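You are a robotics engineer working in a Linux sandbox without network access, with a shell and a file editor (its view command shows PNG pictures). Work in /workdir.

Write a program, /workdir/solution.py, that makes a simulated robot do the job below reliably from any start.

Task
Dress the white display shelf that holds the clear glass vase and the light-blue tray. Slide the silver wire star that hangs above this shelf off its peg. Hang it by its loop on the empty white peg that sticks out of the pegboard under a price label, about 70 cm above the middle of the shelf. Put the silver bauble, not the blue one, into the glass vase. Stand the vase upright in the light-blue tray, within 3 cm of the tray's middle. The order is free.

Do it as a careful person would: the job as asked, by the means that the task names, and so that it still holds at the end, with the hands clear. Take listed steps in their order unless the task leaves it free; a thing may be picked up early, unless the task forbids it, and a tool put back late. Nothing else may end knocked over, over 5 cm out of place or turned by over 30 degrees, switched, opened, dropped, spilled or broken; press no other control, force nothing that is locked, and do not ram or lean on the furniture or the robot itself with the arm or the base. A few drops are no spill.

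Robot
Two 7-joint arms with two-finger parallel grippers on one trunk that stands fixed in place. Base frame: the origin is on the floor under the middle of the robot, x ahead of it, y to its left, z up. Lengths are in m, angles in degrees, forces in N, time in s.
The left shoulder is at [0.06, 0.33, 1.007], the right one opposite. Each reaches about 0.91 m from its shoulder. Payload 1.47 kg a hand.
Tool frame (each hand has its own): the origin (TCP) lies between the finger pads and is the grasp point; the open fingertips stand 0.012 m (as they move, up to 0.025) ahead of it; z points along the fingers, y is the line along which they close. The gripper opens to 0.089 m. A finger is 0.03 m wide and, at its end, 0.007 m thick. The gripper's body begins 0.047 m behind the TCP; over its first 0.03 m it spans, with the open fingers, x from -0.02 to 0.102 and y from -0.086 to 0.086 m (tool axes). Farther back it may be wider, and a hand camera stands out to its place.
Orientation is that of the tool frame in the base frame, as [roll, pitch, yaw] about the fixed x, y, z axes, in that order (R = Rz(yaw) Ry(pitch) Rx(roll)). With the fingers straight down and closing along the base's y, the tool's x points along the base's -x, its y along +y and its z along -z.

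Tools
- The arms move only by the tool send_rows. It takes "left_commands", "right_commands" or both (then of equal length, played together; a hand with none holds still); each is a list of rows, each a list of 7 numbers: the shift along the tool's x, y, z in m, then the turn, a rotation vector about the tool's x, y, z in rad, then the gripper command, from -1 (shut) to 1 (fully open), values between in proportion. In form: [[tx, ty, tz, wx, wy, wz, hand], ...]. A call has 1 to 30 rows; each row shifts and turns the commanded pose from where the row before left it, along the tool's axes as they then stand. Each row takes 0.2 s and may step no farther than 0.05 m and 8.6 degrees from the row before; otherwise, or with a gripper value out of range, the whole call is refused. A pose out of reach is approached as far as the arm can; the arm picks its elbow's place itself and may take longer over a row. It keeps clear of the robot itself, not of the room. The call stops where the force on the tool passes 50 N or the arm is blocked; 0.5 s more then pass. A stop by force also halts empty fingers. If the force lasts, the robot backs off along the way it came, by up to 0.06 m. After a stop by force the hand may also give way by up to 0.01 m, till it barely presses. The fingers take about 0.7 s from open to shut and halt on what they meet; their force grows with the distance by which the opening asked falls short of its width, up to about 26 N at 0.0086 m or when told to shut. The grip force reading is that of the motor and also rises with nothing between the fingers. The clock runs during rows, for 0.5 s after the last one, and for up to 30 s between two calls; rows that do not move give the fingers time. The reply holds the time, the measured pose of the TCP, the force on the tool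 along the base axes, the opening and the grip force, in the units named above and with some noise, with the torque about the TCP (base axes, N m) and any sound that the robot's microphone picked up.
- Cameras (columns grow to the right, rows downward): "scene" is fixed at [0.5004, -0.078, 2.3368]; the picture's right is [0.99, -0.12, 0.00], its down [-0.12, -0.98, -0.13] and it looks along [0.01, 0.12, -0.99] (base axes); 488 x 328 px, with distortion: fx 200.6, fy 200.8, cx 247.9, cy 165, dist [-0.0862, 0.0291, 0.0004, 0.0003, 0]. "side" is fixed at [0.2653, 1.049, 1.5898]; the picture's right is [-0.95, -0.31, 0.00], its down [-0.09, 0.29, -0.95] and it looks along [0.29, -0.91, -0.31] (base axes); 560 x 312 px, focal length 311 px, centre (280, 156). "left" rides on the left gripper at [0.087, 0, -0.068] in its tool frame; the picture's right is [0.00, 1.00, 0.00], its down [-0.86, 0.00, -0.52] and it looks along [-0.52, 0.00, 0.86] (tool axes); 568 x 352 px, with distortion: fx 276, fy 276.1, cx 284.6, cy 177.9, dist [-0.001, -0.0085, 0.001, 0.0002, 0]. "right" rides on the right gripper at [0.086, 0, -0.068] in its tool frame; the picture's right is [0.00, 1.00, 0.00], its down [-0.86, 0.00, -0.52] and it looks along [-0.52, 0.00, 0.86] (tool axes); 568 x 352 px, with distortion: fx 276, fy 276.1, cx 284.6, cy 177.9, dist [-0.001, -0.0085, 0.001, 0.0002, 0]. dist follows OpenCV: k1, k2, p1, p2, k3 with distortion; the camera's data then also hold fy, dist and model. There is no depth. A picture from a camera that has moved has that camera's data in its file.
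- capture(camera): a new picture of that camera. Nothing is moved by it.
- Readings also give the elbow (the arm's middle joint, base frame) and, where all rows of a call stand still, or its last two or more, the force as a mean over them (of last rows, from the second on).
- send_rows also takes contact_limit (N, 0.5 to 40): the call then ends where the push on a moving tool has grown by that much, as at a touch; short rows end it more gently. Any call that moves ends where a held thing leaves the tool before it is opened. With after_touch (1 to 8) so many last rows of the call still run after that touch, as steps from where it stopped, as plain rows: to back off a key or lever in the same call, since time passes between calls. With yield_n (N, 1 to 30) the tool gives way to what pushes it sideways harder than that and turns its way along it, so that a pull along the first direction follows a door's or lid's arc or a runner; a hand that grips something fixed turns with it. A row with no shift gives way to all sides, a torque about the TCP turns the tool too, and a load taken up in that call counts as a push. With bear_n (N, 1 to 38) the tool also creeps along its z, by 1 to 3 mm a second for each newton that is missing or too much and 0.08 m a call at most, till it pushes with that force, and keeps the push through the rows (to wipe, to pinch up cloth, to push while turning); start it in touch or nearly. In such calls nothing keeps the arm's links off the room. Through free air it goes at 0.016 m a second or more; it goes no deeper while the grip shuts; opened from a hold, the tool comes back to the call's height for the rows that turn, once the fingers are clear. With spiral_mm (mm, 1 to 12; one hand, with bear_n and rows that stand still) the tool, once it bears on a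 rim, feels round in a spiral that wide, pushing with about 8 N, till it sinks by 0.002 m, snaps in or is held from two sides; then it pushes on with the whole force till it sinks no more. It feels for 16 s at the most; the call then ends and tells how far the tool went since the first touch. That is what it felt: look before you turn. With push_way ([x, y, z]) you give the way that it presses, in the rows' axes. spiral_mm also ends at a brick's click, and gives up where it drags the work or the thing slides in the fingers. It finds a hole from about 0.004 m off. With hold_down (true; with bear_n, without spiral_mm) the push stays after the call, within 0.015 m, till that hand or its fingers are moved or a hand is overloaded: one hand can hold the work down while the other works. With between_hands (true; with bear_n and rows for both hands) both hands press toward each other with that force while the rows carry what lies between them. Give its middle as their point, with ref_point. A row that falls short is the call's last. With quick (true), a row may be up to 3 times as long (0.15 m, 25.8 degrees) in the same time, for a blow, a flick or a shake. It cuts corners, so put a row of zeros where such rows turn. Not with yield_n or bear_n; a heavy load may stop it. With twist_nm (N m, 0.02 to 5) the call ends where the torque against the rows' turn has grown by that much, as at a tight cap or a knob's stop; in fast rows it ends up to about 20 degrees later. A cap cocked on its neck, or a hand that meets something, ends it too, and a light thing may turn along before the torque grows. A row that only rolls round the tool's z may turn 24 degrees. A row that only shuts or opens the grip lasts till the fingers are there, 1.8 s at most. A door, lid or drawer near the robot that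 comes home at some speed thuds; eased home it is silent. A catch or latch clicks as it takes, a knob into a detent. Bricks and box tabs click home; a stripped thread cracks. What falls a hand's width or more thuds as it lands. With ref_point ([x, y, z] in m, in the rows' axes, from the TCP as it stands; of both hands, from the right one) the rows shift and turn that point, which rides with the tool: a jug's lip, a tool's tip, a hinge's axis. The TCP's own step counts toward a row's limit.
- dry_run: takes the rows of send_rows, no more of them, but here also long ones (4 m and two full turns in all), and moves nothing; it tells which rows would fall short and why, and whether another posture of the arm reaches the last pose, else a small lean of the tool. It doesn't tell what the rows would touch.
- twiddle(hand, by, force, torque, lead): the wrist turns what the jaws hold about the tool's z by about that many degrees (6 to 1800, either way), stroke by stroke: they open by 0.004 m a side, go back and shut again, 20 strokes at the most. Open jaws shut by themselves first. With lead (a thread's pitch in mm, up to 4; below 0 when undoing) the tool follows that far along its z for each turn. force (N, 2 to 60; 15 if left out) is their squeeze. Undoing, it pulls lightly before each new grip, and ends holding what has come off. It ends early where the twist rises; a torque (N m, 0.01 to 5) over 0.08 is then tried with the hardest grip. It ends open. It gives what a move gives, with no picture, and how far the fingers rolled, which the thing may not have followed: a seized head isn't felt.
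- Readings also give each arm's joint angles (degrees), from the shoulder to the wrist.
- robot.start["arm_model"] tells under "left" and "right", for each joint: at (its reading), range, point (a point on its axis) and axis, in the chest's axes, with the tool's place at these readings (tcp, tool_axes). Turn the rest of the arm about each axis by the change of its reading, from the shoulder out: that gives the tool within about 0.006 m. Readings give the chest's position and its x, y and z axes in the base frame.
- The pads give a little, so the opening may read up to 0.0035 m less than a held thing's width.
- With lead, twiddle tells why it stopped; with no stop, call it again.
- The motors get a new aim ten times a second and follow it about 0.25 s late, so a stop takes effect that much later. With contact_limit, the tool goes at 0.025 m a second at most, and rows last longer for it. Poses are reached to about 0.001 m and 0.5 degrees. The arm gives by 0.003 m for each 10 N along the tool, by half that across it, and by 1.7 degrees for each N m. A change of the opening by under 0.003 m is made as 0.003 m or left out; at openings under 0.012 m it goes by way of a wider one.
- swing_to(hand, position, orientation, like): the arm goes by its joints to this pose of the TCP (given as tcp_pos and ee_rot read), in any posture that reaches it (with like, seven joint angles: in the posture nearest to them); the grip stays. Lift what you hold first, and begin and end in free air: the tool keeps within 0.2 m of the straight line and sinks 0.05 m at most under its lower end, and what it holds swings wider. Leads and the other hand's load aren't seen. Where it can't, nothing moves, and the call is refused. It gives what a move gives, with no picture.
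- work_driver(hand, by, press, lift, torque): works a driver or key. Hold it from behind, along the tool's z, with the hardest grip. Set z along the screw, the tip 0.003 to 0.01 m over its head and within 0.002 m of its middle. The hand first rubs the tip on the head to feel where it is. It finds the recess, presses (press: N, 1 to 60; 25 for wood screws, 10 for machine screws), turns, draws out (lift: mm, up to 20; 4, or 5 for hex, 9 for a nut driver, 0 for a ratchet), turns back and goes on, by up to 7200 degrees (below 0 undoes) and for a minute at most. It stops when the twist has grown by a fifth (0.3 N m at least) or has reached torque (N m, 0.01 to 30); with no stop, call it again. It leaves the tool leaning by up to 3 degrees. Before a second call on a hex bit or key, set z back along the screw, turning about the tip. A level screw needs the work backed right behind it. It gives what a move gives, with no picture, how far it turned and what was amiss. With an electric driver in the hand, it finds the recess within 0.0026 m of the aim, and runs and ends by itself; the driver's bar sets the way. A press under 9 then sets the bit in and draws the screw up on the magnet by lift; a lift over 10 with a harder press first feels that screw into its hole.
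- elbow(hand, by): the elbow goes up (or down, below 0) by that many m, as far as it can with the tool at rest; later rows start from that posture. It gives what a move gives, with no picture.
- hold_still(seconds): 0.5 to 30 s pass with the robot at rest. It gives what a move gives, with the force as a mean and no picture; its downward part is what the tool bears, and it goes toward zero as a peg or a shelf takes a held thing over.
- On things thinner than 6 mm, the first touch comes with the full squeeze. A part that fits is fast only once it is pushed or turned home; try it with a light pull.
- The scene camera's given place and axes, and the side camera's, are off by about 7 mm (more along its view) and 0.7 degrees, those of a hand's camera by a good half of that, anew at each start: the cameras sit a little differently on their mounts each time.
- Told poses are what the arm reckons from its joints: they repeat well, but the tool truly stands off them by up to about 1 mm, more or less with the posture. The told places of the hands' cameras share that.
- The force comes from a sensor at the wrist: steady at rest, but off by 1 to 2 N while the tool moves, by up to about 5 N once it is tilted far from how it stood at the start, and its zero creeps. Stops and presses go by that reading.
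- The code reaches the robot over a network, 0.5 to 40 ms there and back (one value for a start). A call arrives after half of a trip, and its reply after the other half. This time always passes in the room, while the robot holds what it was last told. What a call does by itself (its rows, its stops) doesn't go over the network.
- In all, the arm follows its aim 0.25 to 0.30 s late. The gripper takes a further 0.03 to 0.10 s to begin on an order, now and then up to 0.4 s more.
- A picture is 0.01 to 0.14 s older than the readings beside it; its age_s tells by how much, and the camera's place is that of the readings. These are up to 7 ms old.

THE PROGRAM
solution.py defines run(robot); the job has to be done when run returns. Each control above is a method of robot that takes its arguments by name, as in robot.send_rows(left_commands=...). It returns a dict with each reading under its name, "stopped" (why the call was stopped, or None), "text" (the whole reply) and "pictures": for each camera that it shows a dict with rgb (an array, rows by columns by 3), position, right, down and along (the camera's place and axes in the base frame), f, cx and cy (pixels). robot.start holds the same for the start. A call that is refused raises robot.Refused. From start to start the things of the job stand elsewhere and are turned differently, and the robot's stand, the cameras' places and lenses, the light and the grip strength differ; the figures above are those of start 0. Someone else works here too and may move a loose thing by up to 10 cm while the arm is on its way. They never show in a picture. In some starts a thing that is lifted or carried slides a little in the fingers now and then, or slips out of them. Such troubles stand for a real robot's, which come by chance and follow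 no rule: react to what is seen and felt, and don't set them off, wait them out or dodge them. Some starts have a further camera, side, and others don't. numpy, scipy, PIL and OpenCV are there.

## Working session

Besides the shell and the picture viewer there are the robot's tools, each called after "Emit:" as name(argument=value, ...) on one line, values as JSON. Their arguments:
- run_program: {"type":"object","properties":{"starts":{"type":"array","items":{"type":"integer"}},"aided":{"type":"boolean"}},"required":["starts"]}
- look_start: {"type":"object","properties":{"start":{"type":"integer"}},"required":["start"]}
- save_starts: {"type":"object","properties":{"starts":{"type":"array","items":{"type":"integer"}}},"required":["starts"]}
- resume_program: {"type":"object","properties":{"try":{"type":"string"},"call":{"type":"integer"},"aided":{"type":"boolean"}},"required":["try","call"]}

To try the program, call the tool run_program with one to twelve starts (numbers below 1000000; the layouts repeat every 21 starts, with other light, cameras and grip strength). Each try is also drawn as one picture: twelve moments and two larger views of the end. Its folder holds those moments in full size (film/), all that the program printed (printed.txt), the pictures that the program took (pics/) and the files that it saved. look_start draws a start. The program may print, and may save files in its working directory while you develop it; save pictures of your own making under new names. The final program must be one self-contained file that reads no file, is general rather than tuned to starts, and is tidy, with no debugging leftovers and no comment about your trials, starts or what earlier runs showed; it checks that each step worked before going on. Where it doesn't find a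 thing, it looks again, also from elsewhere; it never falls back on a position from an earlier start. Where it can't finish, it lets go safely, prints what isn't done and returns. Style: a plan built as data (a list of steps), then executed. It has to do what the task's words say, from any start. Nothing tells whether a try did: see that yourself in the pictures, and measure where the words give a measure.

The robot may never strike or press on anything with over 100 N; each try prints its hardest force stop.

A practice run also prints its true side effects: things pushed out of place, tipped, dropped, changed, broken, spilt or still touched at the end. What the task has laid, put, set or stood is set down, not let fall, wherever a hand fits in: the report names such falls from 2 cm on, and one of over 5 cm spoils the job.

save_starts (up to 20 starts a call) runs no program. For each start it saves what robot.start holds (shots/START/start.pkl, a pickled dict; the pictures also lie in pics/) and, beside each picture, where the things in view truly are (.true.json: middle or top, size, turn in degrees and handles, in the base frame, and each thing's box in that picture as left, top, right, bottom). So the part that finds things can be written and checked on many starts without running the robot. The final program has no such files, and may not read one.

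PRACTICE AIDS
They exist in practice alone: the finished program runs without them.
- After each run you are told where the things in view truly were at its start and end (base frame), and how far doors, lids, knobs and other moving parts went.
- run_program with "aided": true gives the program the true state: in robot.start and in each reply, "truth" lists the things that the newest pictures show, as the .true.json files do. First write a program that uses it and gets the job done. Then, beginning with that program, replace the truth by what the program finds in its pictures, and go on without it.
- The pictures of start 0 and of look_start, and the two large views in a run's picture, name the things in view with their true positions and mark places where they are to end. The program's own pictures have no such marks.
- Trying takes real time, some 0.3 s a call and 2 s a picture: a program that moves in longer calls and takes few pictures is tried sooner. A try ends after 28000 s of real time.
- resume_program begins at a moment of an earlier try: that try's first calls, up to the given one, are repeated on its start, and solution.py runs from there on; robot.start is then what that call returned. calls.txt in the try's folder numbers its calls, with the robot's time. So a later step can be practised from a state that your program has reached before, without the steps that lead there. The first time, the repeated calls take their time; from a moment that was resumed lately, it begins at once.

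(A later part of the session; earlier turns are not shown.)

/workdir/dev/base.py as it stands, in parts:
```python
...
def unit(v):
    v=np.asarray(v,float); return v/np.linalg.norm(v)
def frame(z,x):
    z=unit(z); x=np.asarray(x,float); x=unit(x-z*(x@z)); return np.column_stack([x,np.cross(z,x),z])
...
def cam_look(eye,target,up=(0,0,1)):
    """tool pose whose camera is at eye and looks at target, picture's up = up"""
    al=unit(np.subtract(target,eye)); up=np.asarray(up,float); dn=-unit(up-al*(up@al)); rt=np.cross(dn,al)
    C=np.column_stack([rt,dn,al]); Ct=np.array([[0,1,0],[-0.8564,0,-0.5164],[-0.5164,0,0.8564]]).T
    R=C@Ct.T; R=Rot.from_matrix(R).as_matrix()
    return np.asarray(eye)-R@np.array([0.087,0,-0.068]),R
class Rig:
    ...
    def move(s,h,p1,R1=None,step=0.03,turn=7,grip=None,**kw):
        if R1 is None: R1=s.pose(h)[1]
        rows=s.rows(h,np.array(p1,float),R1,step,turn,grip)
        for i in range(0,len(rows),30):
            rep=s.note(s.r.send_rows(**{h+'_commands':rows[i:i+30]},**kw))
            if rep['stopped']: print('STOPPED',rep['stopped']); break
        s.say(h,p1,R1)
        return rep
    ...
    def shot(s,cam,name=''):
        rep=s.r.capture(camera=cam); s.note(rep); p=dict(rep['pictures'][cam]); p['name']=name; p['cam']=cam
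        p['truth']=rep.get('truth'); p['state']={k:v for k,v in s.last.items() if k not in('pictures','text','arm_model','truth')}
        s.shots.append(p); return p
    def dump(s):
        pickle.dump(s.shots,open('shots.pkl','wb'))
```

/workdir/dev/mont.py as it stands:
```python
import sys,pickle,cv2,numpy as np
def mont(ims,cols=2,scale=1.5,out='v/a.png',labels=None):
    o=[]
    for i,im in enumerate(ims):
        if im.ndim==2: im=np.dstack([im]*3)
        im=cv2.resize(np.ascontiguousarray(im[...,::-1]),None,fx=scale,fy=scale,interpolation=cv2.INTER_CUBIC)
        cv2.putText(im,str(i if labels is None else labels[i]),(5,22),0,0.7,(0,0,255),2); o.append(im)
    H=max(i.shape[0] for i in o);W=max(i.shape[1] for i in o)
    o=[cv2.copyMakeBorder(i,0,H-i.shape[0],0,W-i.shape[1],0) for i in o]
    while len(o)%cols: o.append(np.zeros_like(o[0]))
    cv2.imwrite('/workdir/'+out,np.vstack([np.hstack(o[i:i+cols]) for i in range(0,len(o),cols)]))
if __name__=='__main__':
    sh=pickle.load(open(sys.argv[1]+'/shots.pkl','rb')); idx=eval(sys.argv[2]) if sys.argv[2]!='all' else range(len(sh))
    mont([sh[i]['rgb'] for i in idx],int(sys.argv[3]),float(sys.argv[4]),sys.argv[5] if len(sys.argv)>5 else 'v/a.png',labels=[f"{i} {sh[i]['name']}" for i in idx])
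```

View /workdir/v/a.png

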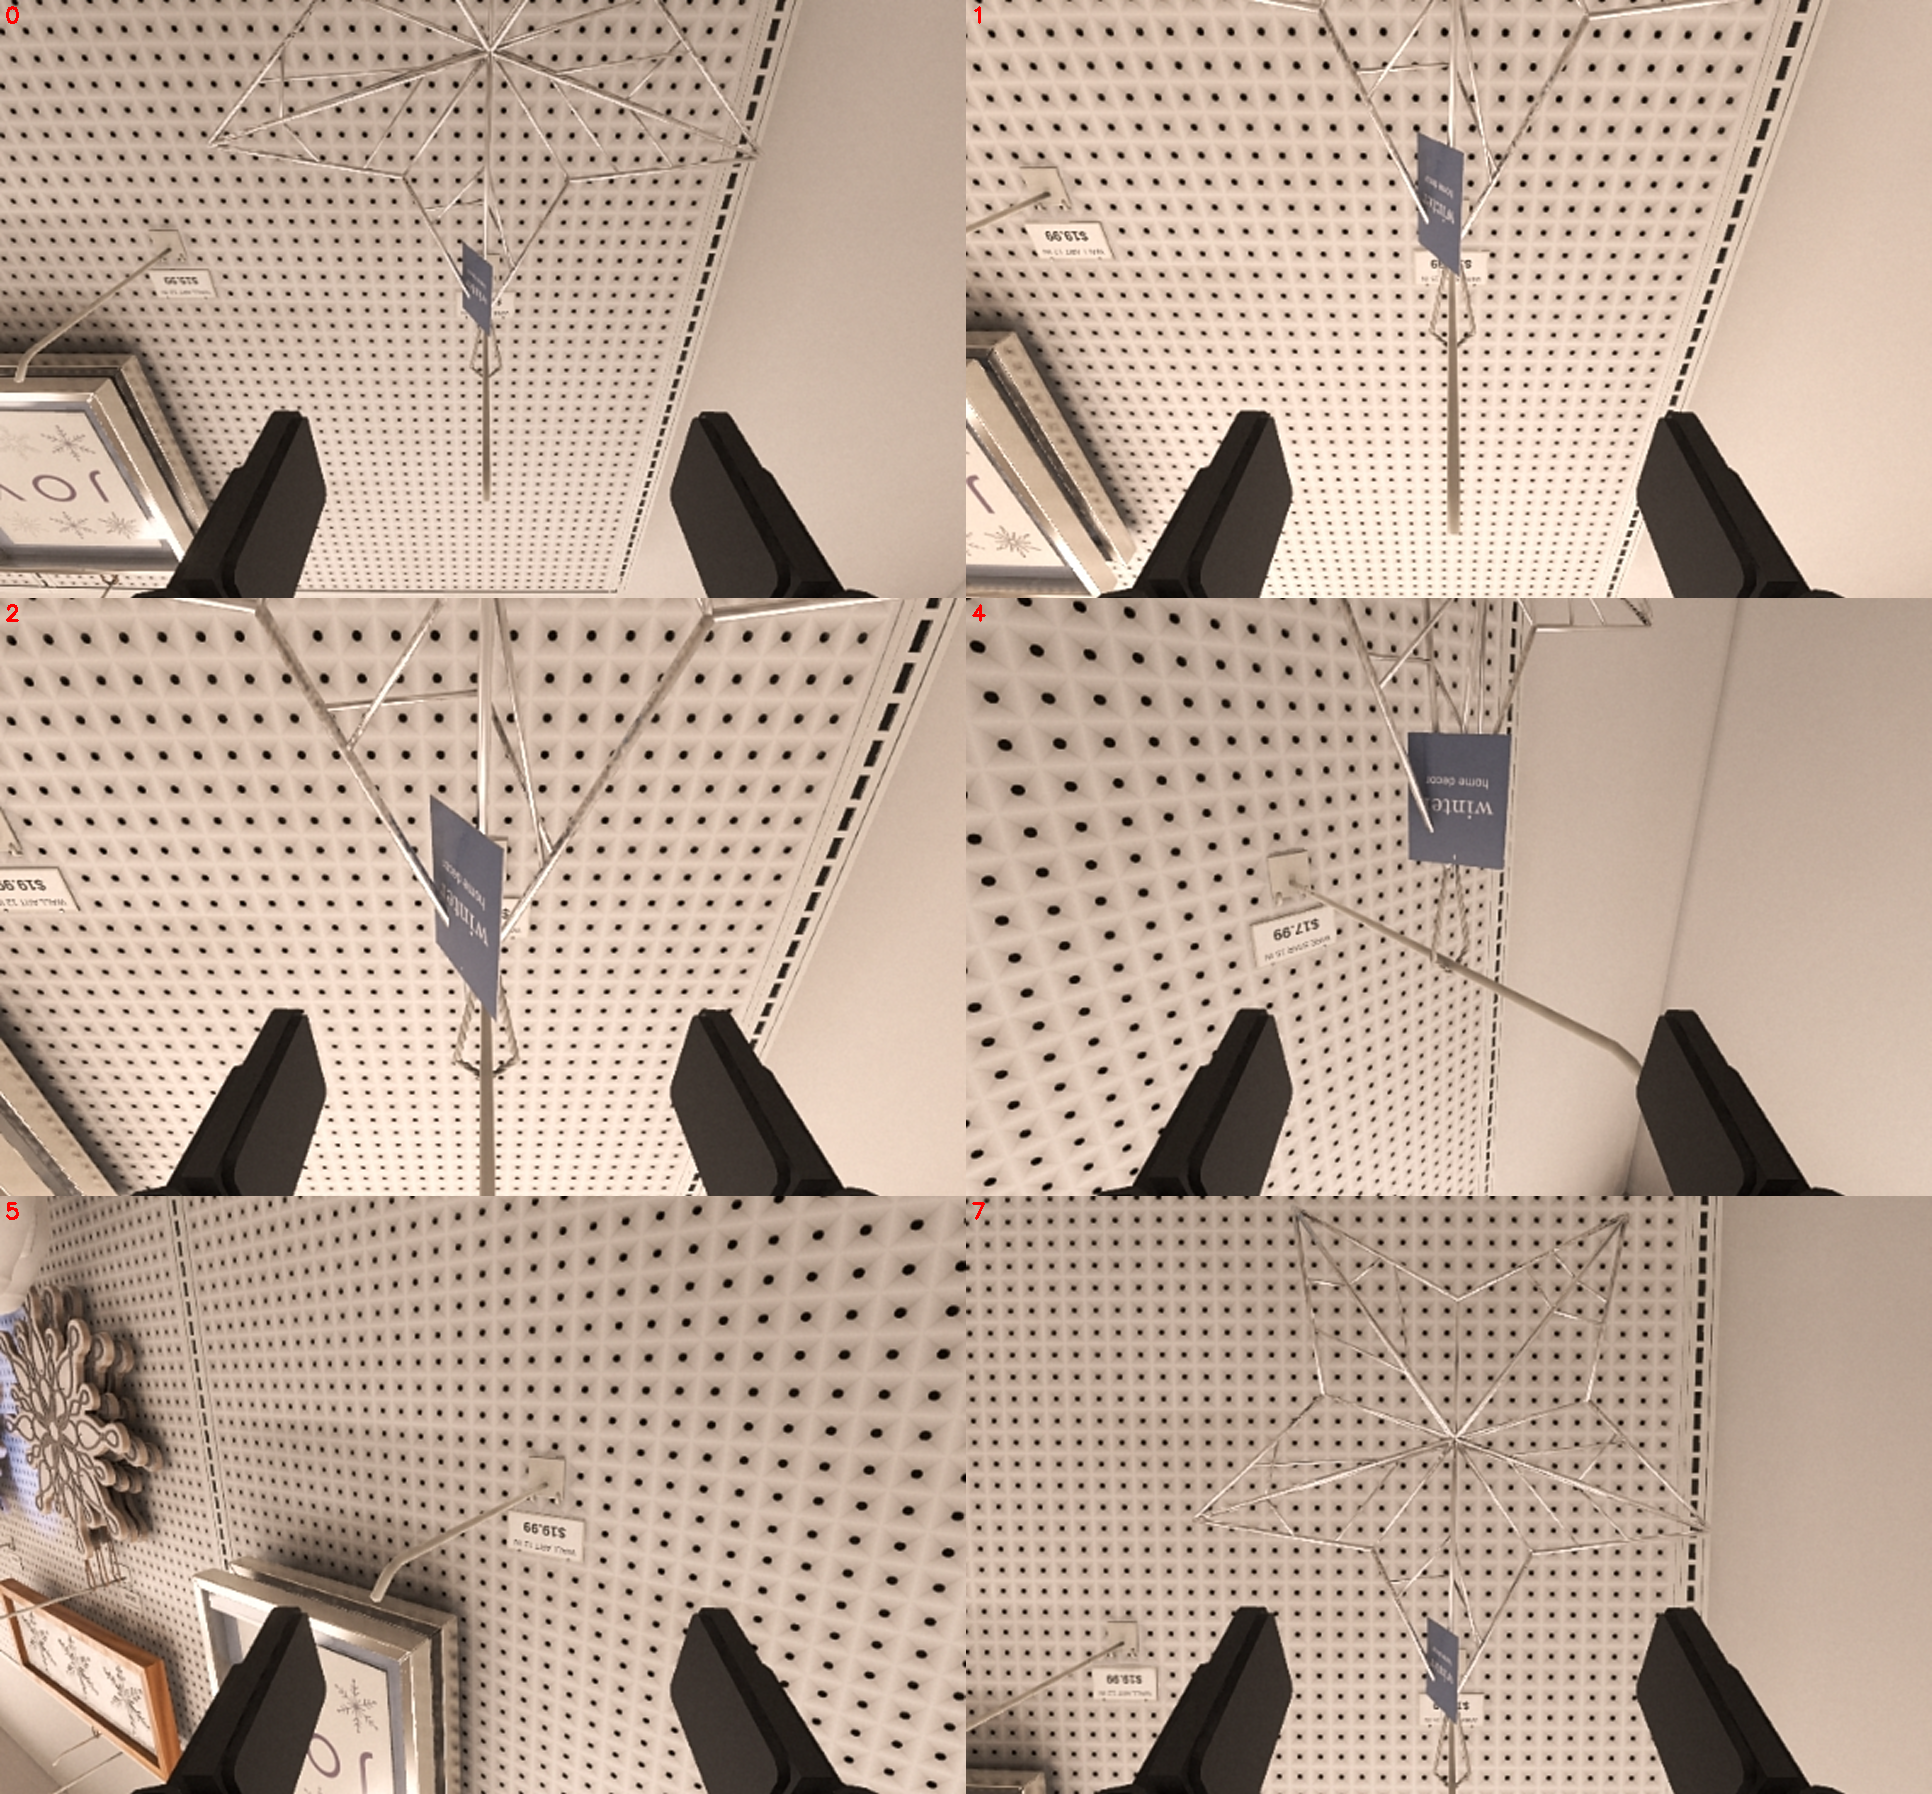

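View /workdir/v/b.png

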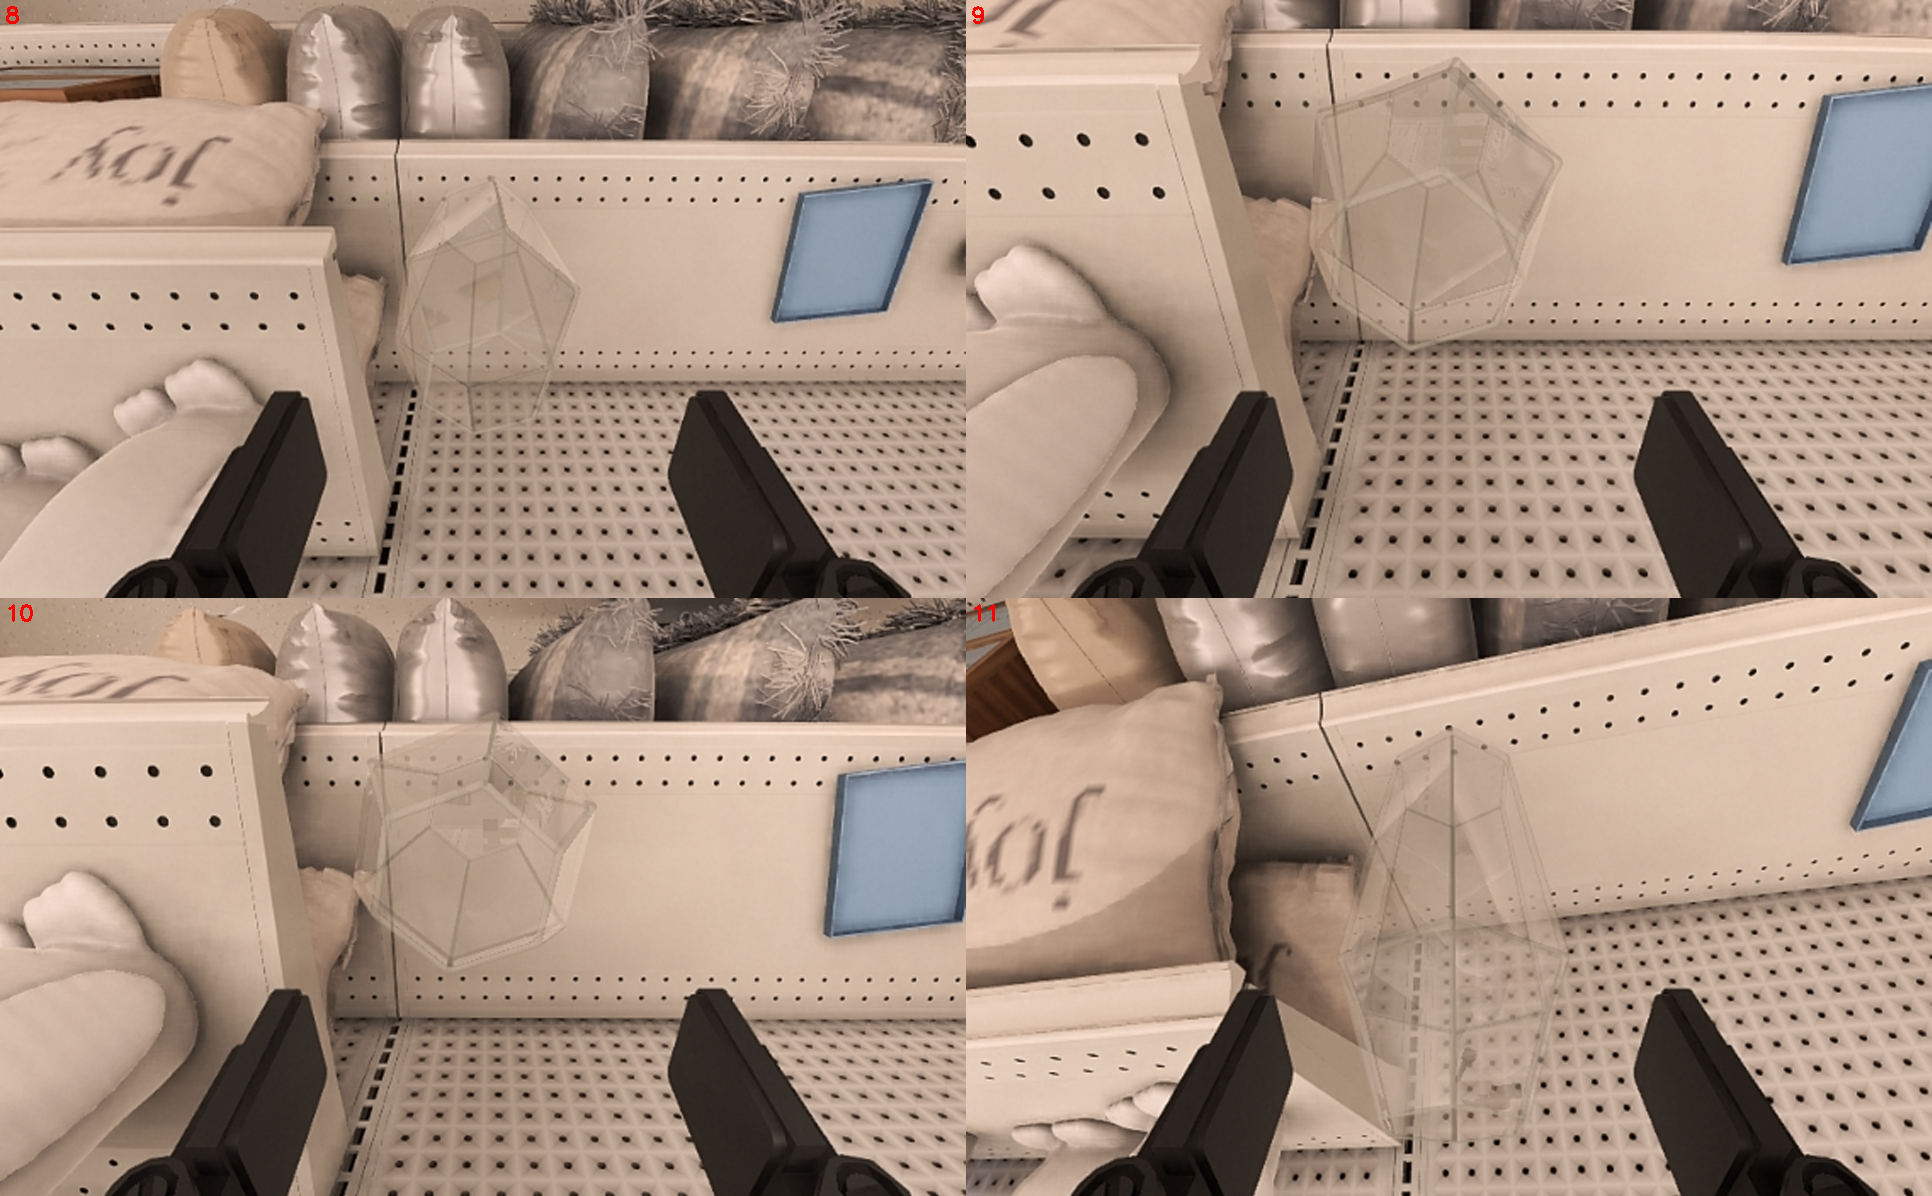

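```bash
cd /workdir; cat > dev/kin.py <<'E'
class Arm:
    def __init__(s,start,h):
        m=start['arm_model'][h]; s.h=h
        C=np.array(start['chest axes'],float).T; c=np.array(start['chest position'],float)
        s.q0=np.radians(m['at']); s.lo,s.hi=np.radians(m['range']).T
        s.pt=np.array(m['point'])@C.T+c; s.ax=np.array([unit(a) for a in m['axis']])@C.T
        s.p0=C@np.array(m['tcp'])+c; s.R0=Rot.from_matrix(C@np.array(m['tool_axes']).T).as_matrix()
        s.K=np.array([[[0,-a[2],a[1]],[a[2],0,-a[0]],[-a[1],a[0],0]] for a in s.ax]); s.K2=s.K@s.K
    def fk(s,q):
        d=q-s.q0; E=np.eye(3)+np.sin(d)[:,None,None]*s.K+(1-np.cos(d))[:,None,None]*s.K2
        R=np.eye(3); t=np.zeros(3); P=np.empty((7,3)); A=np.empty((7,3))
        for i in range(7):
            P[i]=R@s.pt[i]+t; A[i]=R@s.ax[i]; R=R@E[i]; t=P[i]-R@s.pt[i]
        return R@s.p0+t,R@s.R0,P,A
    def ik(s,p,R,q,it=60):
        q=np.array(q,float)
        for _ in range(it):
            pp,RR,P,A=s.fk(q); e=np.r_[p-pp,0.3*Rot.from_matrix(R@RR.T).as_rotvec()]
            if np.abs(e).max()<2e-4: return q
            J=np.vstack([np.cross(A,pp-P).T,0.3*A.T]); dq=J.T@np.linalg.solve(J@J.T+1e-4*np.eye(6),e)
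            q=np.clip(q+dq*min(1,0.4/np.abs(dq).max()),s.lo+0.05,s.hi-0.05)
        return None
E
cat > dev/e2.py <<'E'
def run(robot):
    g=Rig(robot)
    F=frame([1,0,0],[0,0,-1])
    g.move('left',[0.30,0.384,1.28],F)
    U=(0,0,-1)
    for eye,tg,up in [([0.25,0.384,1.25],[0.6,0.384,1.27],U),([0.33,0.384,1.30],[0.6,0.384,1.38],U),([0.33,0.58,1.30],[0.6,0.384,1.32],U),([0.42,0.60,1.38],[0.56,0.384,1.42],U),
        ([0.42,0.47,1.38],[0.596,0.384,1.42],U),([0.43,0.384,1.30],[0.596,0.384,1.34],U),([0.43,0.31,1.30],[0.596,0.384,1.36],U),([0.40,0.22,1.40],[0.55,0.384,1.46],U),([0.33,0.18,1.25],[0.6,0.384,1.27],U),
        ([0.40,0.15,1.40],[0.65,-0.011,1.46],U),([0.42,0.05,1.38],[0.62,-0.011,1.46],U),([0.30,0.2,1.3],[0.8,0.2,1.3],(0,-1,0)),([0.30,0.3,1.35],[0.8,0.25,1.35],(0,-1,1)),([0.30,0.384,1.42],[0.6,0.384,1.38],(0,0,1)),([0.33,0.3,1.3],[0.6,0.384,1.2],(0,0,1))]:
        p,R=cam_look(eye,tg,up); g.move('left',p,R); g.shot('left')
    # right hand, camera on top
    g.move('right',[0.35,-0.35,1.2],frame([0.5,0,-0.86],[0,0,-1]))
    g.move('right',[0.35,-0.35,1.2],frame([0.5,0,-0.86],[0,1,0]))
    g.move('right',[0.35,-0.35,1.2],frame([0.5,0,-0.86],[0,0,1])); g.shot('right'); g.shot('side')
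    U=(1,0,1); V=np.array([0.557,-0.455,0.9])
    for eye in [[0.45,-0.42,1.25],[0.55,-0.45,1.22],[0.58,-0.38,1.25],[0.5,-0.25,1.2],[0.45,-0.22,1.1],[0.32,-0.35,1.15],[0.28,-0.45,1.1],[0.3,-0.58,1.15],[0.28,-0.4,1.02]]:
        p,R=cam_look(eye,V,U); g.move('right',p,R); g.shot('right')
    for eye,tg,up in [([0.35,-0.3,1.25],[0.8,-0.2,1.1],(0,0,1)),([0.40,-0.2,1.4],[0.7,-0.05,1.4],(0,0,1)),([0.35,-0.2,1.3],[0.8,-0.1,1.3],(0,1,0)),([0.40,-0.2,1.35],[0.65,-0.011,1.45],(0,0,-1))]:
        p,R=cam_look(eye,tg,up); g.move('right',p,R); g.shot('right')
    g.dump()
E
cat dev/base.py dev/kin.py dev/e2.py > solution.py
```

```text
(no output)
```

Emit:
run_program(starts=[0])

```text
start 0: the program ran to its end; ended at 59 s after 62 calls; force stops 0; side effects: none; picture: runs/004_start0/film.png
truly, at the start (base frame, m): wire star middle [0.596, 0.384, 1.275], turned -90.0 degrees; picture peg top [0.69, -0.011, 1.458], turned -90.0 degrees; round bauble middle [0.59, 0.142, 0.797], turned 109.0 degrees; vase top [0.557, -0.455, 0.772], turned 169.0 degrees; faceted glass vase middle [0.557, -0.455, 0.904], turned 169.0 degrees; weighing tray floor top [0.599, -0.022, 0.762], turned 7.0 degrees
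truly, at the end (base frame, m): wire star middle [0.596, 0.384, 1.275], turned -90.0 degrees; picture peg top [0.69, -0.011, 1.458], turned -90.0 degrees; round bauble middle [0.59, 0.142, 0.797], turned 109.0 degrees; vase top [0.557, -0.455, 0.772], turned 169.0 degrees; faceted glass vase middle [0.557, -0.455, 0.904], turned 169.0 degrees; weighing tray floor top [0.599, -0.022, 0.762], turned 7.0 degrees; small glitter penguin middle [0.624, -0.663, 1.138], turned -60.0 degrees
0.0014 0.1
right t 38.1 [ 0.3499 -0.3505  1.2   ] [-179.5, -30.1, -0.2] q [-0.5, -55.6, -2.8, 131.2, -0.6, 74.2, -2.6] F [0.2, 0.0, 0.0] T [0.0, 0.03, -0.01] w 0.0887 0.0  err 0.0005 0.4
right t 39.7 [ 0.4423 -0.4274  1.1414] [173.0, -48.2, 1.0] q [-3.9, -50.9, -10.2, 150.6, -7.0, 31.4, -7.5] F [0.4, -0.1, 0.1] T [0.01, 0.06, 0.0] w 0.0887 0.0  err 0.0014 0.3
right t 41.7 [ 0.5131 -0.4514  1.1173] [178.7, -32.6, -0.4] q [2.9, -26.3, -17.4, 129.1, -1.6, 44.2, -13.5] F [0.2, -0.1, 0.2] T [0.01, 0.05, 0.0] w 0.0887 0.0  err 0.0014 0.4
right t 43.7 [ 0.5356 -0.3927  1.1492] [165.8, -29.1, -5.7] q [-4.0, -20.3, 2.5, 118.7, -18.9, 55.1, 15.2] F [0.4, -0.4, 0.2] T [0.06, 0.06, 0.01] w 0.0887 0.1  err 0.0009 0.4
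right t 45.4 [ 0.4808 -0.2967  1.1009] [138.3, -47.8, 3.5] q [-12.2, -34.0, 32.8, 140.4, -48.0, 51.4, 61.1] F [0.4, -0.7, 0.2] T [0.07, 0.06, 0.02] w 0.0887 0.0  err 0.0010 0.5
right t 47.0 [ 0.4526 -0.2878  1.0133] [113.2, -55.7, 25.1] q [-20.0, -35.3, 53.8, 154.6, -68.5, 51.0, 94.5] F [0.6, -0.7, 0.4] T [0.06, 0.07, 0.01] w 0.0887 0.1  err 0.0006 0.4
right t 49.2 [ 0.388  -0.3518  1.0409] [129.1, -66.7, 29.1] q [4.0, -74.6, 0.2, 181.0, -90.1, 27.2, 79.5] F [0.5, -0.6, 0.5] T [0.06, 0.1, 0.04] w 0.0887 0.1  err 0.0413 9.7
right t 50.3 [ 0.3711 -0.388   1.0289] [137.3, -73.6, 28.8] q [-10.1, -76.9, -24.9, 180.8, -134.0, 5.6, 99.0] F [0.4, -0.3, 0.4] T [0.04, 0.09, 0.03] w 0.0887 0.0  err 0.0737 18.1
right t 52.9 [ 0.3418 -0.5449  1.0538] [-129.6, -72.2, -35.4] q [24.0, -60.6, -85.6, 134.0, -152.5, -40.0, 90.8] F [0.2, 0.0, 0.1] T [0.01, 0.03, 0.01] w 0.0887 0.0  err 0.0011 0.3
right t 54.7 [ 0.355  -0.4402  0.9618] [49.1, -83.1, 127.1] q [1.5, -98.3, -130.8, 169.1, -173.1, -4.5, 36.5] F [0.4, -0.3, 0.5] T [0.01, 0.07, 0.03] w 0.0887 0.1  err 0.0262 5.5
right t 56.3 [ 0.355  -0.4402  0.9616] [49.1, -83.2, 127.0] q [1.5, -98.3, -130.9, 169.1, -173.1, -4.5, 36.5] F [0.3, -0.3, 0.3] T [0.0, 0.06, 0.04] w 0.0887 0.0  err 0.2818 19.7
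right t 57.1 [ 0.3559 -0.4392  0.9628] [49.0, -83.1, 127.1] q [1.7, -98.5, -130.8, 169.2, -173.1, -4.1, 36.5] F [0.5, -0.4, 0.1] T [0.0, 0.02, 0.05] w 0.0887 0.0  err 0.5082 41.6
right t 58.1 [ 0.3665 -0.414   0.9999] [60.3, -74.1, 120.0] q [6.8, -101.3, -126.3, 171.4, -167.2, -2.2, 26.1] F [0.5, 0.1, -0.1] T [0.0, 0.0, 0.0] w 0.0887 0.0  err 0.3713 83.2
right t 58.9 [ 0.3669 -0.4145  0.9992] [60.0, -74.1, 120.3] q [6.9, -101.5, -126.6, 171.2, -167.5, -2.2, 26.1] F [0.5, -0.3, 0.2] T [0.0, 0.04, 0.04] w 0.0887 0.0  err 0.5075 168.7
```

```bash
cd /workdir; grep -o "^left t.*" runs/004_start0/printed.txt | sed 's/F \[.*err/err/' | cut -c1-170; python3 dev/mont.py runs/004_start0 "[2,3,4,5,7,9,10,15,17,18,19,20]" 3 1.13
```

```text
left t 3.2 [0.3007 0.3836 1.28  ] [-134.7, 89.8, -134.8] q [69.4, -115.4, -7.3, 160.2, -81.7, 73.3, -137.5] err 0.0008 0.2
left t 4.6 [0.3501 0.3844 1.2957] [179.5, 62.3, 179.5] q [69.9, -85.2, -12.7, 133.9, -65.5, 86.5, -139.6] err 0.0009 0.3
left t 6.0 [0.418  0.3841 1.3668] [179.9, 75.3, 179.9] q [75.2, -79.1, -20.3, 127.9, -81.2, 73.5, -137.4] err 0.0004 0.1
left t 7.9 [0.411  0.5106 1.3463] [179.8, 63.7, 146.1] q [128.4, -91.7, 13.2, 96.3, -91.4, 129.7, -175.6] err 0.0103 2.6
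left t 8.7 [0.4117 0.5112 1.3468] [-179.0, 63.6, 147.7] q [128.2, -91.6, 13.0, 96.1, -91.5, 129.6, -175.1] err 0.1071 24.2
left t 10.7 [0.5042 0.4288 1.4378] [179.6, 70.2, 153.6] q [135.9, -81.8, 1.1, 90.1, -107.1, 113.5, -172.1] err 0.0015 0.3
left t 12.1 [0.5201 0.3843 1.3632] [179.7, 72.9, 179.7] q [132.9, -93.2, -12.9, 120.4, -125.5, 114.7, -149.2] err 0.0012 0.5
left t 13.5 [0.5081 0.3451 1.3696] [180.0, 77.1, -156.0] q [132.2, -79.3, -26.0, 122.9, -139.3, 126.8, -130.5] err 0.0003 0.1
left t 15.2 [0.4606 0.2854 1.4653] [179.9, 73.8, -132.6] q [147.9, -43.9, -41.2, 86.7, -142.4, 142.0, -125.5] err 0.0007 0.2
left t 17.2 [0.41   0.2413 1.2956] [179.5, 62.4, -143.5] q [145.0, -59.4, -31.4, 115.9, -110.0, 153.8, -93.8] err 0.0007 0.3
left t 20.0 [0.4795 0.0991 1.4596] [-179.1, 70.1, 148.0] q [152.7, -66.5, -23.1, 92.8, -106.8, 98.8, -145.7] err 0.0012 0.4
left t 21.2 [0.499  0.0268 1.4535] [-179.8, 80.2, 163.4] q [155.7, -59.4, -37.9, 96.2, -123.4, 94.3, -128.1] err 0.0009 0.4
left t 24.4 [0.402  0.2383 1.3001] [-90.0, 0.1, -120.9] q [121.7, -115.2, -18.7, 150.9, -107.1, 81.5, -53.0] err 0.0016 0.2
left t 26.4 [0.4059 0.3181 1.3222] [-62.6, -37.4, -136.4] q [84.8, -115.6, -44.2, 151.4, -116.3, 32.3, -9.0] err 0.0009 0.2
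left t 28.4 [0.3971 0.3846 1.3682] [-0.3, -66.6, -179.8] q [74.9, -103.0, -32.2, 151.0, -131.3, 49.6, 60.9] err 0.0011 0.2
left t 30.2 [0.4102 0.3252 1.228 ] [0.7, -78.3, -163.4] q [72.3, -88.9, -29.6, 170.1, -130.9, 83.4, 83.8] err 0.0005 0.2
```

View /workdir/v/a.png

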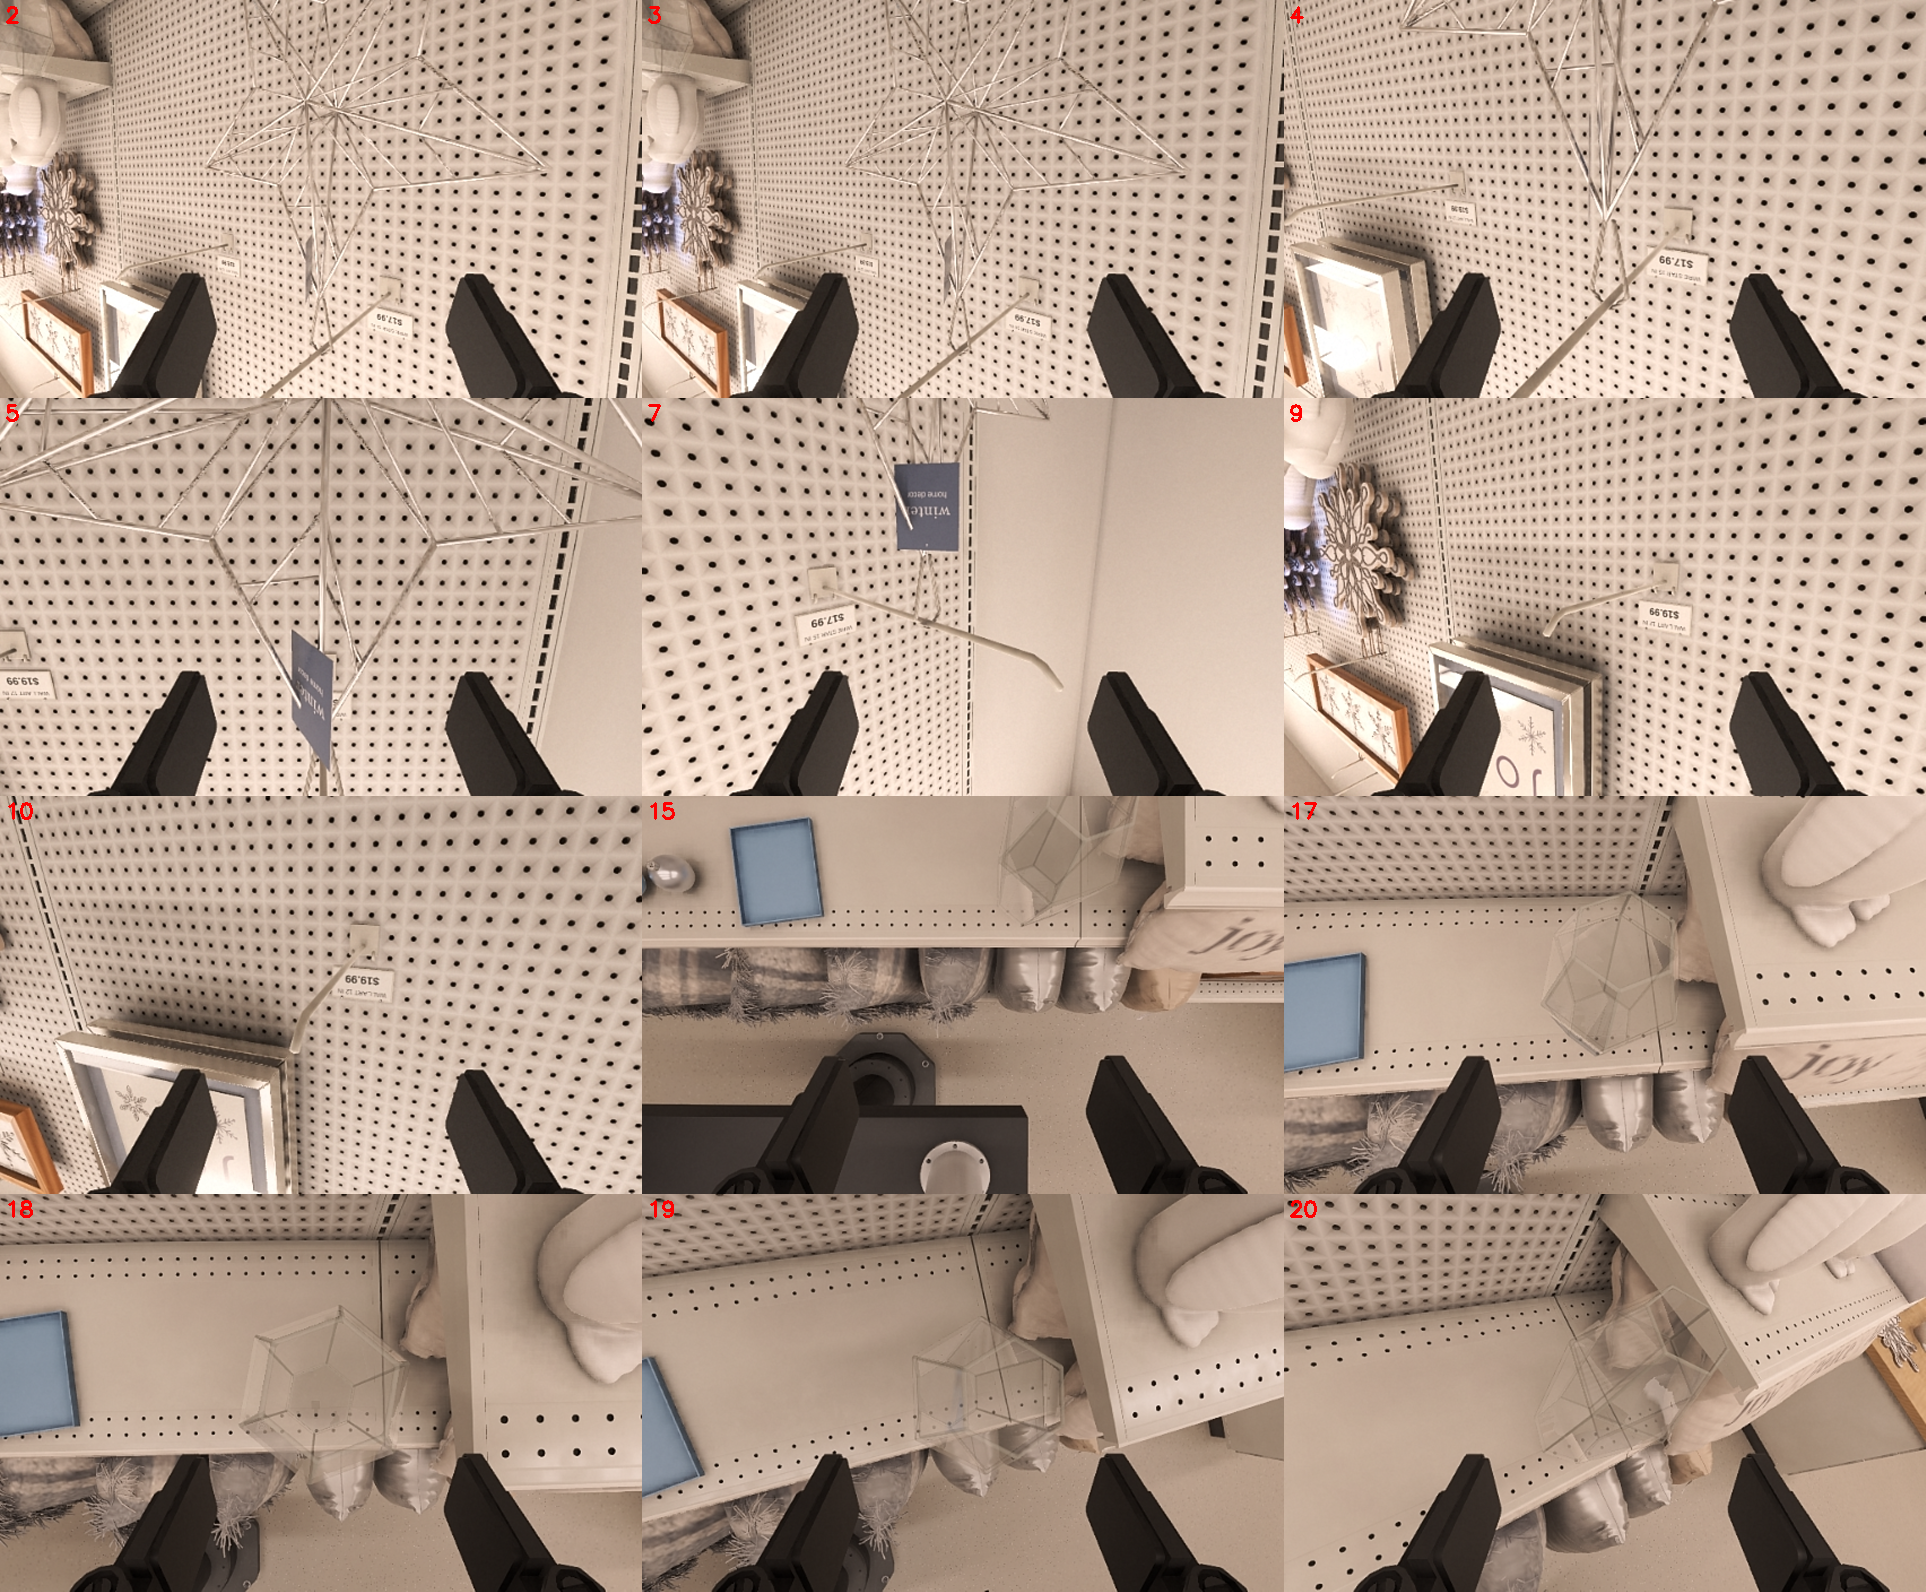

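```bash
cd /workdir; cat > dev/vis0.py <<'E'
import numpy as np, cv2, pickle
from scipy.spatial.transform import Rotation as Rot
from scipy.optimize import least_squares
from scipy import ndimage as ndi
PITCH=0.0254
class View:
    def __init__(s,p,mount=None):
        s.rgb=np.asarray(p['rgb']); s.gray=s.rgb.astype(np.float32).mean(2); s.h,s.w=s.gray.shape
        s.f=np.array([p['f'],p.get('fy',p['f'])]); s.c=np.array([p['cx'],p['cy']]); s.k=np.array(p.get('dist',np.zeros(5)),float)
        s.R0=Rot.from_matrix(np.column_stack([p['right'],p['down'],p['along']])).as_matrix(); s.t0=np.array(p['position'],float)
        s.cam=p.get('cam'); s.set_mount(np.zeros(6) if mount is None else mount)
    def set_mount(s,m):
        s.R=s.R0@Rot.from_rotvec(m[3:]).as_matrix(); s.t=s.t0+s.R0@m[:3]
    def bend(s,n):
        k1,k2,p1,p2,k3=s.k; x,y=n[...,0],n[...,1]; r=np.minimum(x*x+y*y,2.5); g=1+r*(k1+r*(k2+r*k3))
        return np.stack([x*g+2*p1*x*y+p2*(r+2*x*x),y*g+p1*(r+2*y*y)+2*p2*x*y],-1)
    def project(s,P):
        c=(np.asarray(P)-s.t)@s.R
        return s.bend(c[...,:2]/np.maximum(c[...,2:],1e-3))*s.f+s.c
    def rays(s,uv):
        d=(np.asarray(uv,float)-s.c)/s.f; n=d.copy()
        for _ in range(5): n+=d-s.bend(n)
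        return np.concatenate([n,np.ones(n.shape[:-1]+(1,))],-1)@s.R.T
    def on_plane(s,uv,axis,val):
        r=s.rays(uv); return s.t+r*((val-s.t[axis])/r[...,axis])[...,None]
def dots(v):
    g=cv2.GaussianBlur(v.gray,(0,0),0.7)
    bg=cv2.morphologyEx(g,cv2.MORPH_CLOSE,cv2.getStructuringElement(cv2.MORPH_ELLIPSE,(13,13)))
    d=1-g/np.maximum(bg,30)
    lab,n=ndi.label(d>0.33); idx=np.arange(1,n+1)
    area=ndi.sum(d>0,lab,idx); w=np.clip(d-0.25,0,None)
    c=np.array(ndi.center_of_mass(w,lab,idx)).reshape(-1,2)[:,::-1]
    box=np.array([[o[1].stop-o[1].start,o[0].stop-o[0].start] for o in ndi.find_objects(lab)]).reshape(-1,2)
    ok=(area>=3)&(box.max(1)<=13)&(area>0.5*box.prod(1))&(box.max(1)<=2.2*box.min(1))&(c>6).all(1)&(c<[v.w-7,v.h-7]).all(1)
    return c[ok]
E
cat > dev/t1.py <<'E'
import sys; sys.path.insert(0,'/workdir/dev')
from vis0 import *
np.set_printoptions(precision=4,suppress=True,linewidth=200)
sh=pickle.load(open('runs/004_start0/shots.pkl','rb'))+pickle.load(open('runs/003_start0/shots.pkl','rb'))
M={}
for cam in ['left','right']:
  vs=[View(p) for p in sh if p['cam']==cam]
  use=[]
  for v in vs:
    v.d=dots(v); best=[]
    Xs=np.arange(0.6,1.0,0.001)
    for X in Xs:
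        P=v.on_plane(v.d,0,X); ok=(P[:,2]>0.78)&(np.linalg.norm(P-v.t,axis=1)<0.75)&(v.rays(v.d)[:,0]>0)
        e=np.exp(2j*np.pi*P[ok,1:]/PITCH).sum(0); best.append((np.abs(e).sum()/2,X,ok.sum(),*(np.angle(e)/2/np.pi*PITCH)))
    b=max(best); print(np.array(b))
    if b[0]>40: use.append(v); v.b=b
  x=np.r_[np.zeros(6),0.8,0,0,0,0,0,PITCH,PITCH]
  x[6]=np.median([v.b[1] for v in use]); x[7:9]=np.angle(sum(np.exp(2j*np.pi*np.array(v.b[3:])/PITCH) for v in use))/2/np.pi*PITCH
  # per view indices
  for v in use:
    P=v.on_plane(v.d,0,v.b[1]); k=(P[:,1:]-v.b[3:])/PITCH; ok=(np.abs(k-np.round(k))<0.25).all(1)&(P[:,2]>0.78)&(np.linalg.norm(P-v.t,axis=1)<0.75)
    P2=v.on_plane(v.d[ok],0,x[6]); off=np.round(np.median((P2[:,1:]-x[7:9])/PITCH-np.round(k[ok]),axis=0))
    v.ij=np.round(k[ok])+off; v.uv=v.d[ok]
  def res(x):
    o=[]
    for v in use:
        v.set_mount(x[:6]); P=np.c_[np.full(len(v.ij),x[6]),v.ij*x[12:14]+x[7:9]]
        c=np.array([0.8,0,1.3]); P=(P-c)@Rot.from_rotvec(x[9:12]).as_matrix().T+c
        o.append((v.project(P)-v.uv).ravel())
    return o
  r=least_squares(lambda x:np.concatenate(res(x)),x,loss='cauchy',f_scale=0.5,x_scale=0.001); x=r.x
  print(cam,x[:3]*1000,np.degrees(x[3:6]),x[6:9],np.degrees(x[9:12]),x[12:]*1000)
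  for o in res(x): o=o.reshape(-1,2); print(len(o),np.median(o,0),np.median(np.abs(o),0))
  M[cam]=x[:6]
pickle.dump(M,open('dev/mount0.pkl','wb'))
E
python3 dev/t1.py
```

```text
[646.8842   0.802  689.      -0.0032  -0.0007]
[626.6975   0.801  681.      -0.0035   0.0005]
[476.4791   0.803  506.      -0.0042   0.0003]
[485.1587   0.802  520.      -0.005    0.0017]
[517.8697   0.801  551.      -0.0042   0.0012]
[390.5419   0.801  466.      -0.0039   0.0003]
[310.7747   0.8    353.      -0.003    0.0006]
[268.2298   0.8    293.      -0.0023   0.0008]
[386.6292   0.8    421.      -0.0021  -0.0006]
[460.6547   0.801  470.      -0.0045   0.0009]
[498.9565   0.8    533.      -0.0045   0.0001]
[834.7133   0.802  873.      -0.0015  -0.009 ]
[764.9527   0.802  816.      -0.0067  -0.0124]
[600.2834   0.801  658.      -0.0113  -0.0115]
[475.2051   0.8    521.      -0.0104  -0.0124]
[482.2809   0.799  521.      -0.0031   0.0001]
[538.9494   0.8    578.      -0.0032   0.0004]
[503.6913   0.799  547.      -0.003    0.0003]
[298.0045   0.799  323.      -0.0034  -0.0007]
[503.2201   0.801  514.      -0.0037   0.0004]
[604.5824   0.8    630.      -0.0026   0.0005]
[650.138    0.802  701.      -0.0028  -0.0005]
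left [-3.1016 -3.8762 -3.0406] [ 0.1439 -0.0734 -0.1892] [ 0.7978 -0.0065 -0.0039] [ 0.0005  0.0646 -0.2427] [25.3801 25.3742]
663 [0.0635 0.3642] [0.1095 0.3765]
643 [ 0.0964 -0.1164] [0.1124 0.1275]
490 [-0.3928  0.1786] [0.4007 0.1948]
500 [ 0.2366 -0.6038] [0.243  0.6045]
532 [ 0.204 -0.729] [0.2749 0.729 ]
411 [ 0.2591 -0.2085] [0.2702 0.2168]
324 [-0.0128 -0.1403] [0.1226 0.1469]
279 [-0.1233 -0.3263] [0.1487 0.3297]
404 [0.0794 0.1924] [0.1467 0.2074]
466 [ 0.1035 -0.3162] [0.1049 0.3185]
509 [0.6033 0.2633] [0.6057 0.2647]
861 [ 0.2168 -0.0875] [0.2182 0.0893]
794 [-0.0807  0.035 ] [0.1016 0.0853]
622 [-0.1262 -0.1118] [0.1302 0.1244]
492 [-0.8517 12.3643] [ 1.0716 12.3643]
493 [0.2351 0.2104] [0.2369 0.2174]
548 [0.0146 0.1032] [0.0777 0.1123]
513 [-0.2779 -0.1928] [0.2818 0.1941]
308 [0.1473 0.4075] [0.1548 0.4075]
509 [-0.2782  0.051 ] [0.2823 0.0925]
616 [-0.2353  0.2613] [0.2374 0.2638]
665 [-0.1769  0.2885] [0.1821 0.292 ]
[ 2.6251  0.606   4.     -0.003   0.0001]
[135.4645   0.798  145.      -0.0073  -0.0057]
[58.5065  0.797  64.     -0.0076 -0.0043]
[51.65    0.797  55.     -0.0071 -0.0049]
[ 94.6947   0.797  103.      -0.0074  -0.0047]
[ 98.5724   0.798  111.      -0.0077  -0.0056]
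[136.7254   0.799  145.      -0.0071  -0.0061]
[147.4966   0.8    157.      -0.0072  -0.0068]
[156.1997   0.8    164.      -0.0047  -0.0071]
[205.3971   0.801  210.      -0.0061  -0.006 ]
[205.0054   0.801  212.      -0.0064  -0.0058]
[207.1707   0.802  214.      -0.0061  -0.0058]
[306.8454   0.802  320.      -0.0066  -0.0055]
[301.7225   0.802  320.      -0.0062  -0.0057]
[165.0247   0.801  192.      -0.0044  -0.0064]
[195.797    0.802  225.      -0.0033  -0.0069]
[123.8715   0.8    141.      -0.0035  -0.0058]
[140.6054   0.804  153.      -0.0041  -0.0065]
right [-3.4307  0.3352 -4.7771] [0.1262 0.2381 0.023 ] [ 0.8002 -0.0034 -0.0045] [-0.0471 -0.0017 -0.0765] [25.4269 25.4119]
138 [-0.2729  0.0314] [0.2729 0.0563]
61 [0.0911 0.2582] [0.1315 0.2582]
56 [-0.0359  0.1575] [0.1392 0.1641]
96 [-0.168  -0.0089] [0.168 0.073]
101 [ 0.2506 -0.2413] [0.3185 0.2842]
140 [ 0.1118 -0.2768] [0.1942 0.2863]
151 [-0.1654 -0.4052] [0.1744 0.4164]
159 [ 0.0197 -0.0581] [0.0847 0.083 ]
207 [ 0.242  -0.0086] [0.2646 0.0518]
207 [0.1046 0.0914] [0.1262 0.0971]
209 [0.0635 0.1699] [0.0967 0.1699]
311 [-0.155   0.0927] [0.1586 0.1245]
307 [0.0314 0.0542] [0.0856 0.0884]
172 [0.3631 0.0933] [0.3663 0.1362]
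205 [-0.0957 -0.0276] [0.1253 0.0775]
129 [-0.1945 -0.1708] [0.2096 0.1708]
146 [0.0335 0.1206] [0.0868 0.1347]
```

```bash
cd /workdir; cat >> dev/vis0.py <<'E'
def off_board(v,X):
    uu,vv=np.meshgrid(np.arange(v.w),np.arange(v.h)); P=v.on_plane(np.dstack([uu,vv]),0,X)
    g=cv2.GaussianBlur(v.gray,(0,0),0.6); L=[]
    for a,b in [(1,0),(-1,0),(0,1),(0,-1),(1,1),(-1,-1),(1,-1),(-1,1),(2,1),(-2,-1),(1,-2),(-1,2)]:
        m=v.project(P+np.array([0,a,b])*PITCH).astype(np.float32)
        L.append(cv2.remap(g,m[...,0],m[...,1],cv2.INTER_CUBIC,borderMode=cv2.BORDER_REPLICATE))
    bg=np.median(L,0)
    return g-bg,bg
E
cat > dev/t2.py <<'E'
import sys; sys.path.insert(0,'/workdir/dev')
from vis0 import *; from mont import mont
sh=pickle.load(open('runs/004_start0/shots.pkl','rb')); M=pickle.load(open('dev/mount0.pkl','rb'))
o=[]
for i in [0,1,2,7,9,8]:
    v=View(sh[i],M['left']); d,bg=off_board(v,0.799); o.append(np.clip(128+d*2.5,0,255).astype(np.uint8))
mont(o,2,1.7)
E
python3 dev/t2.py
```

```text
(no output)
```

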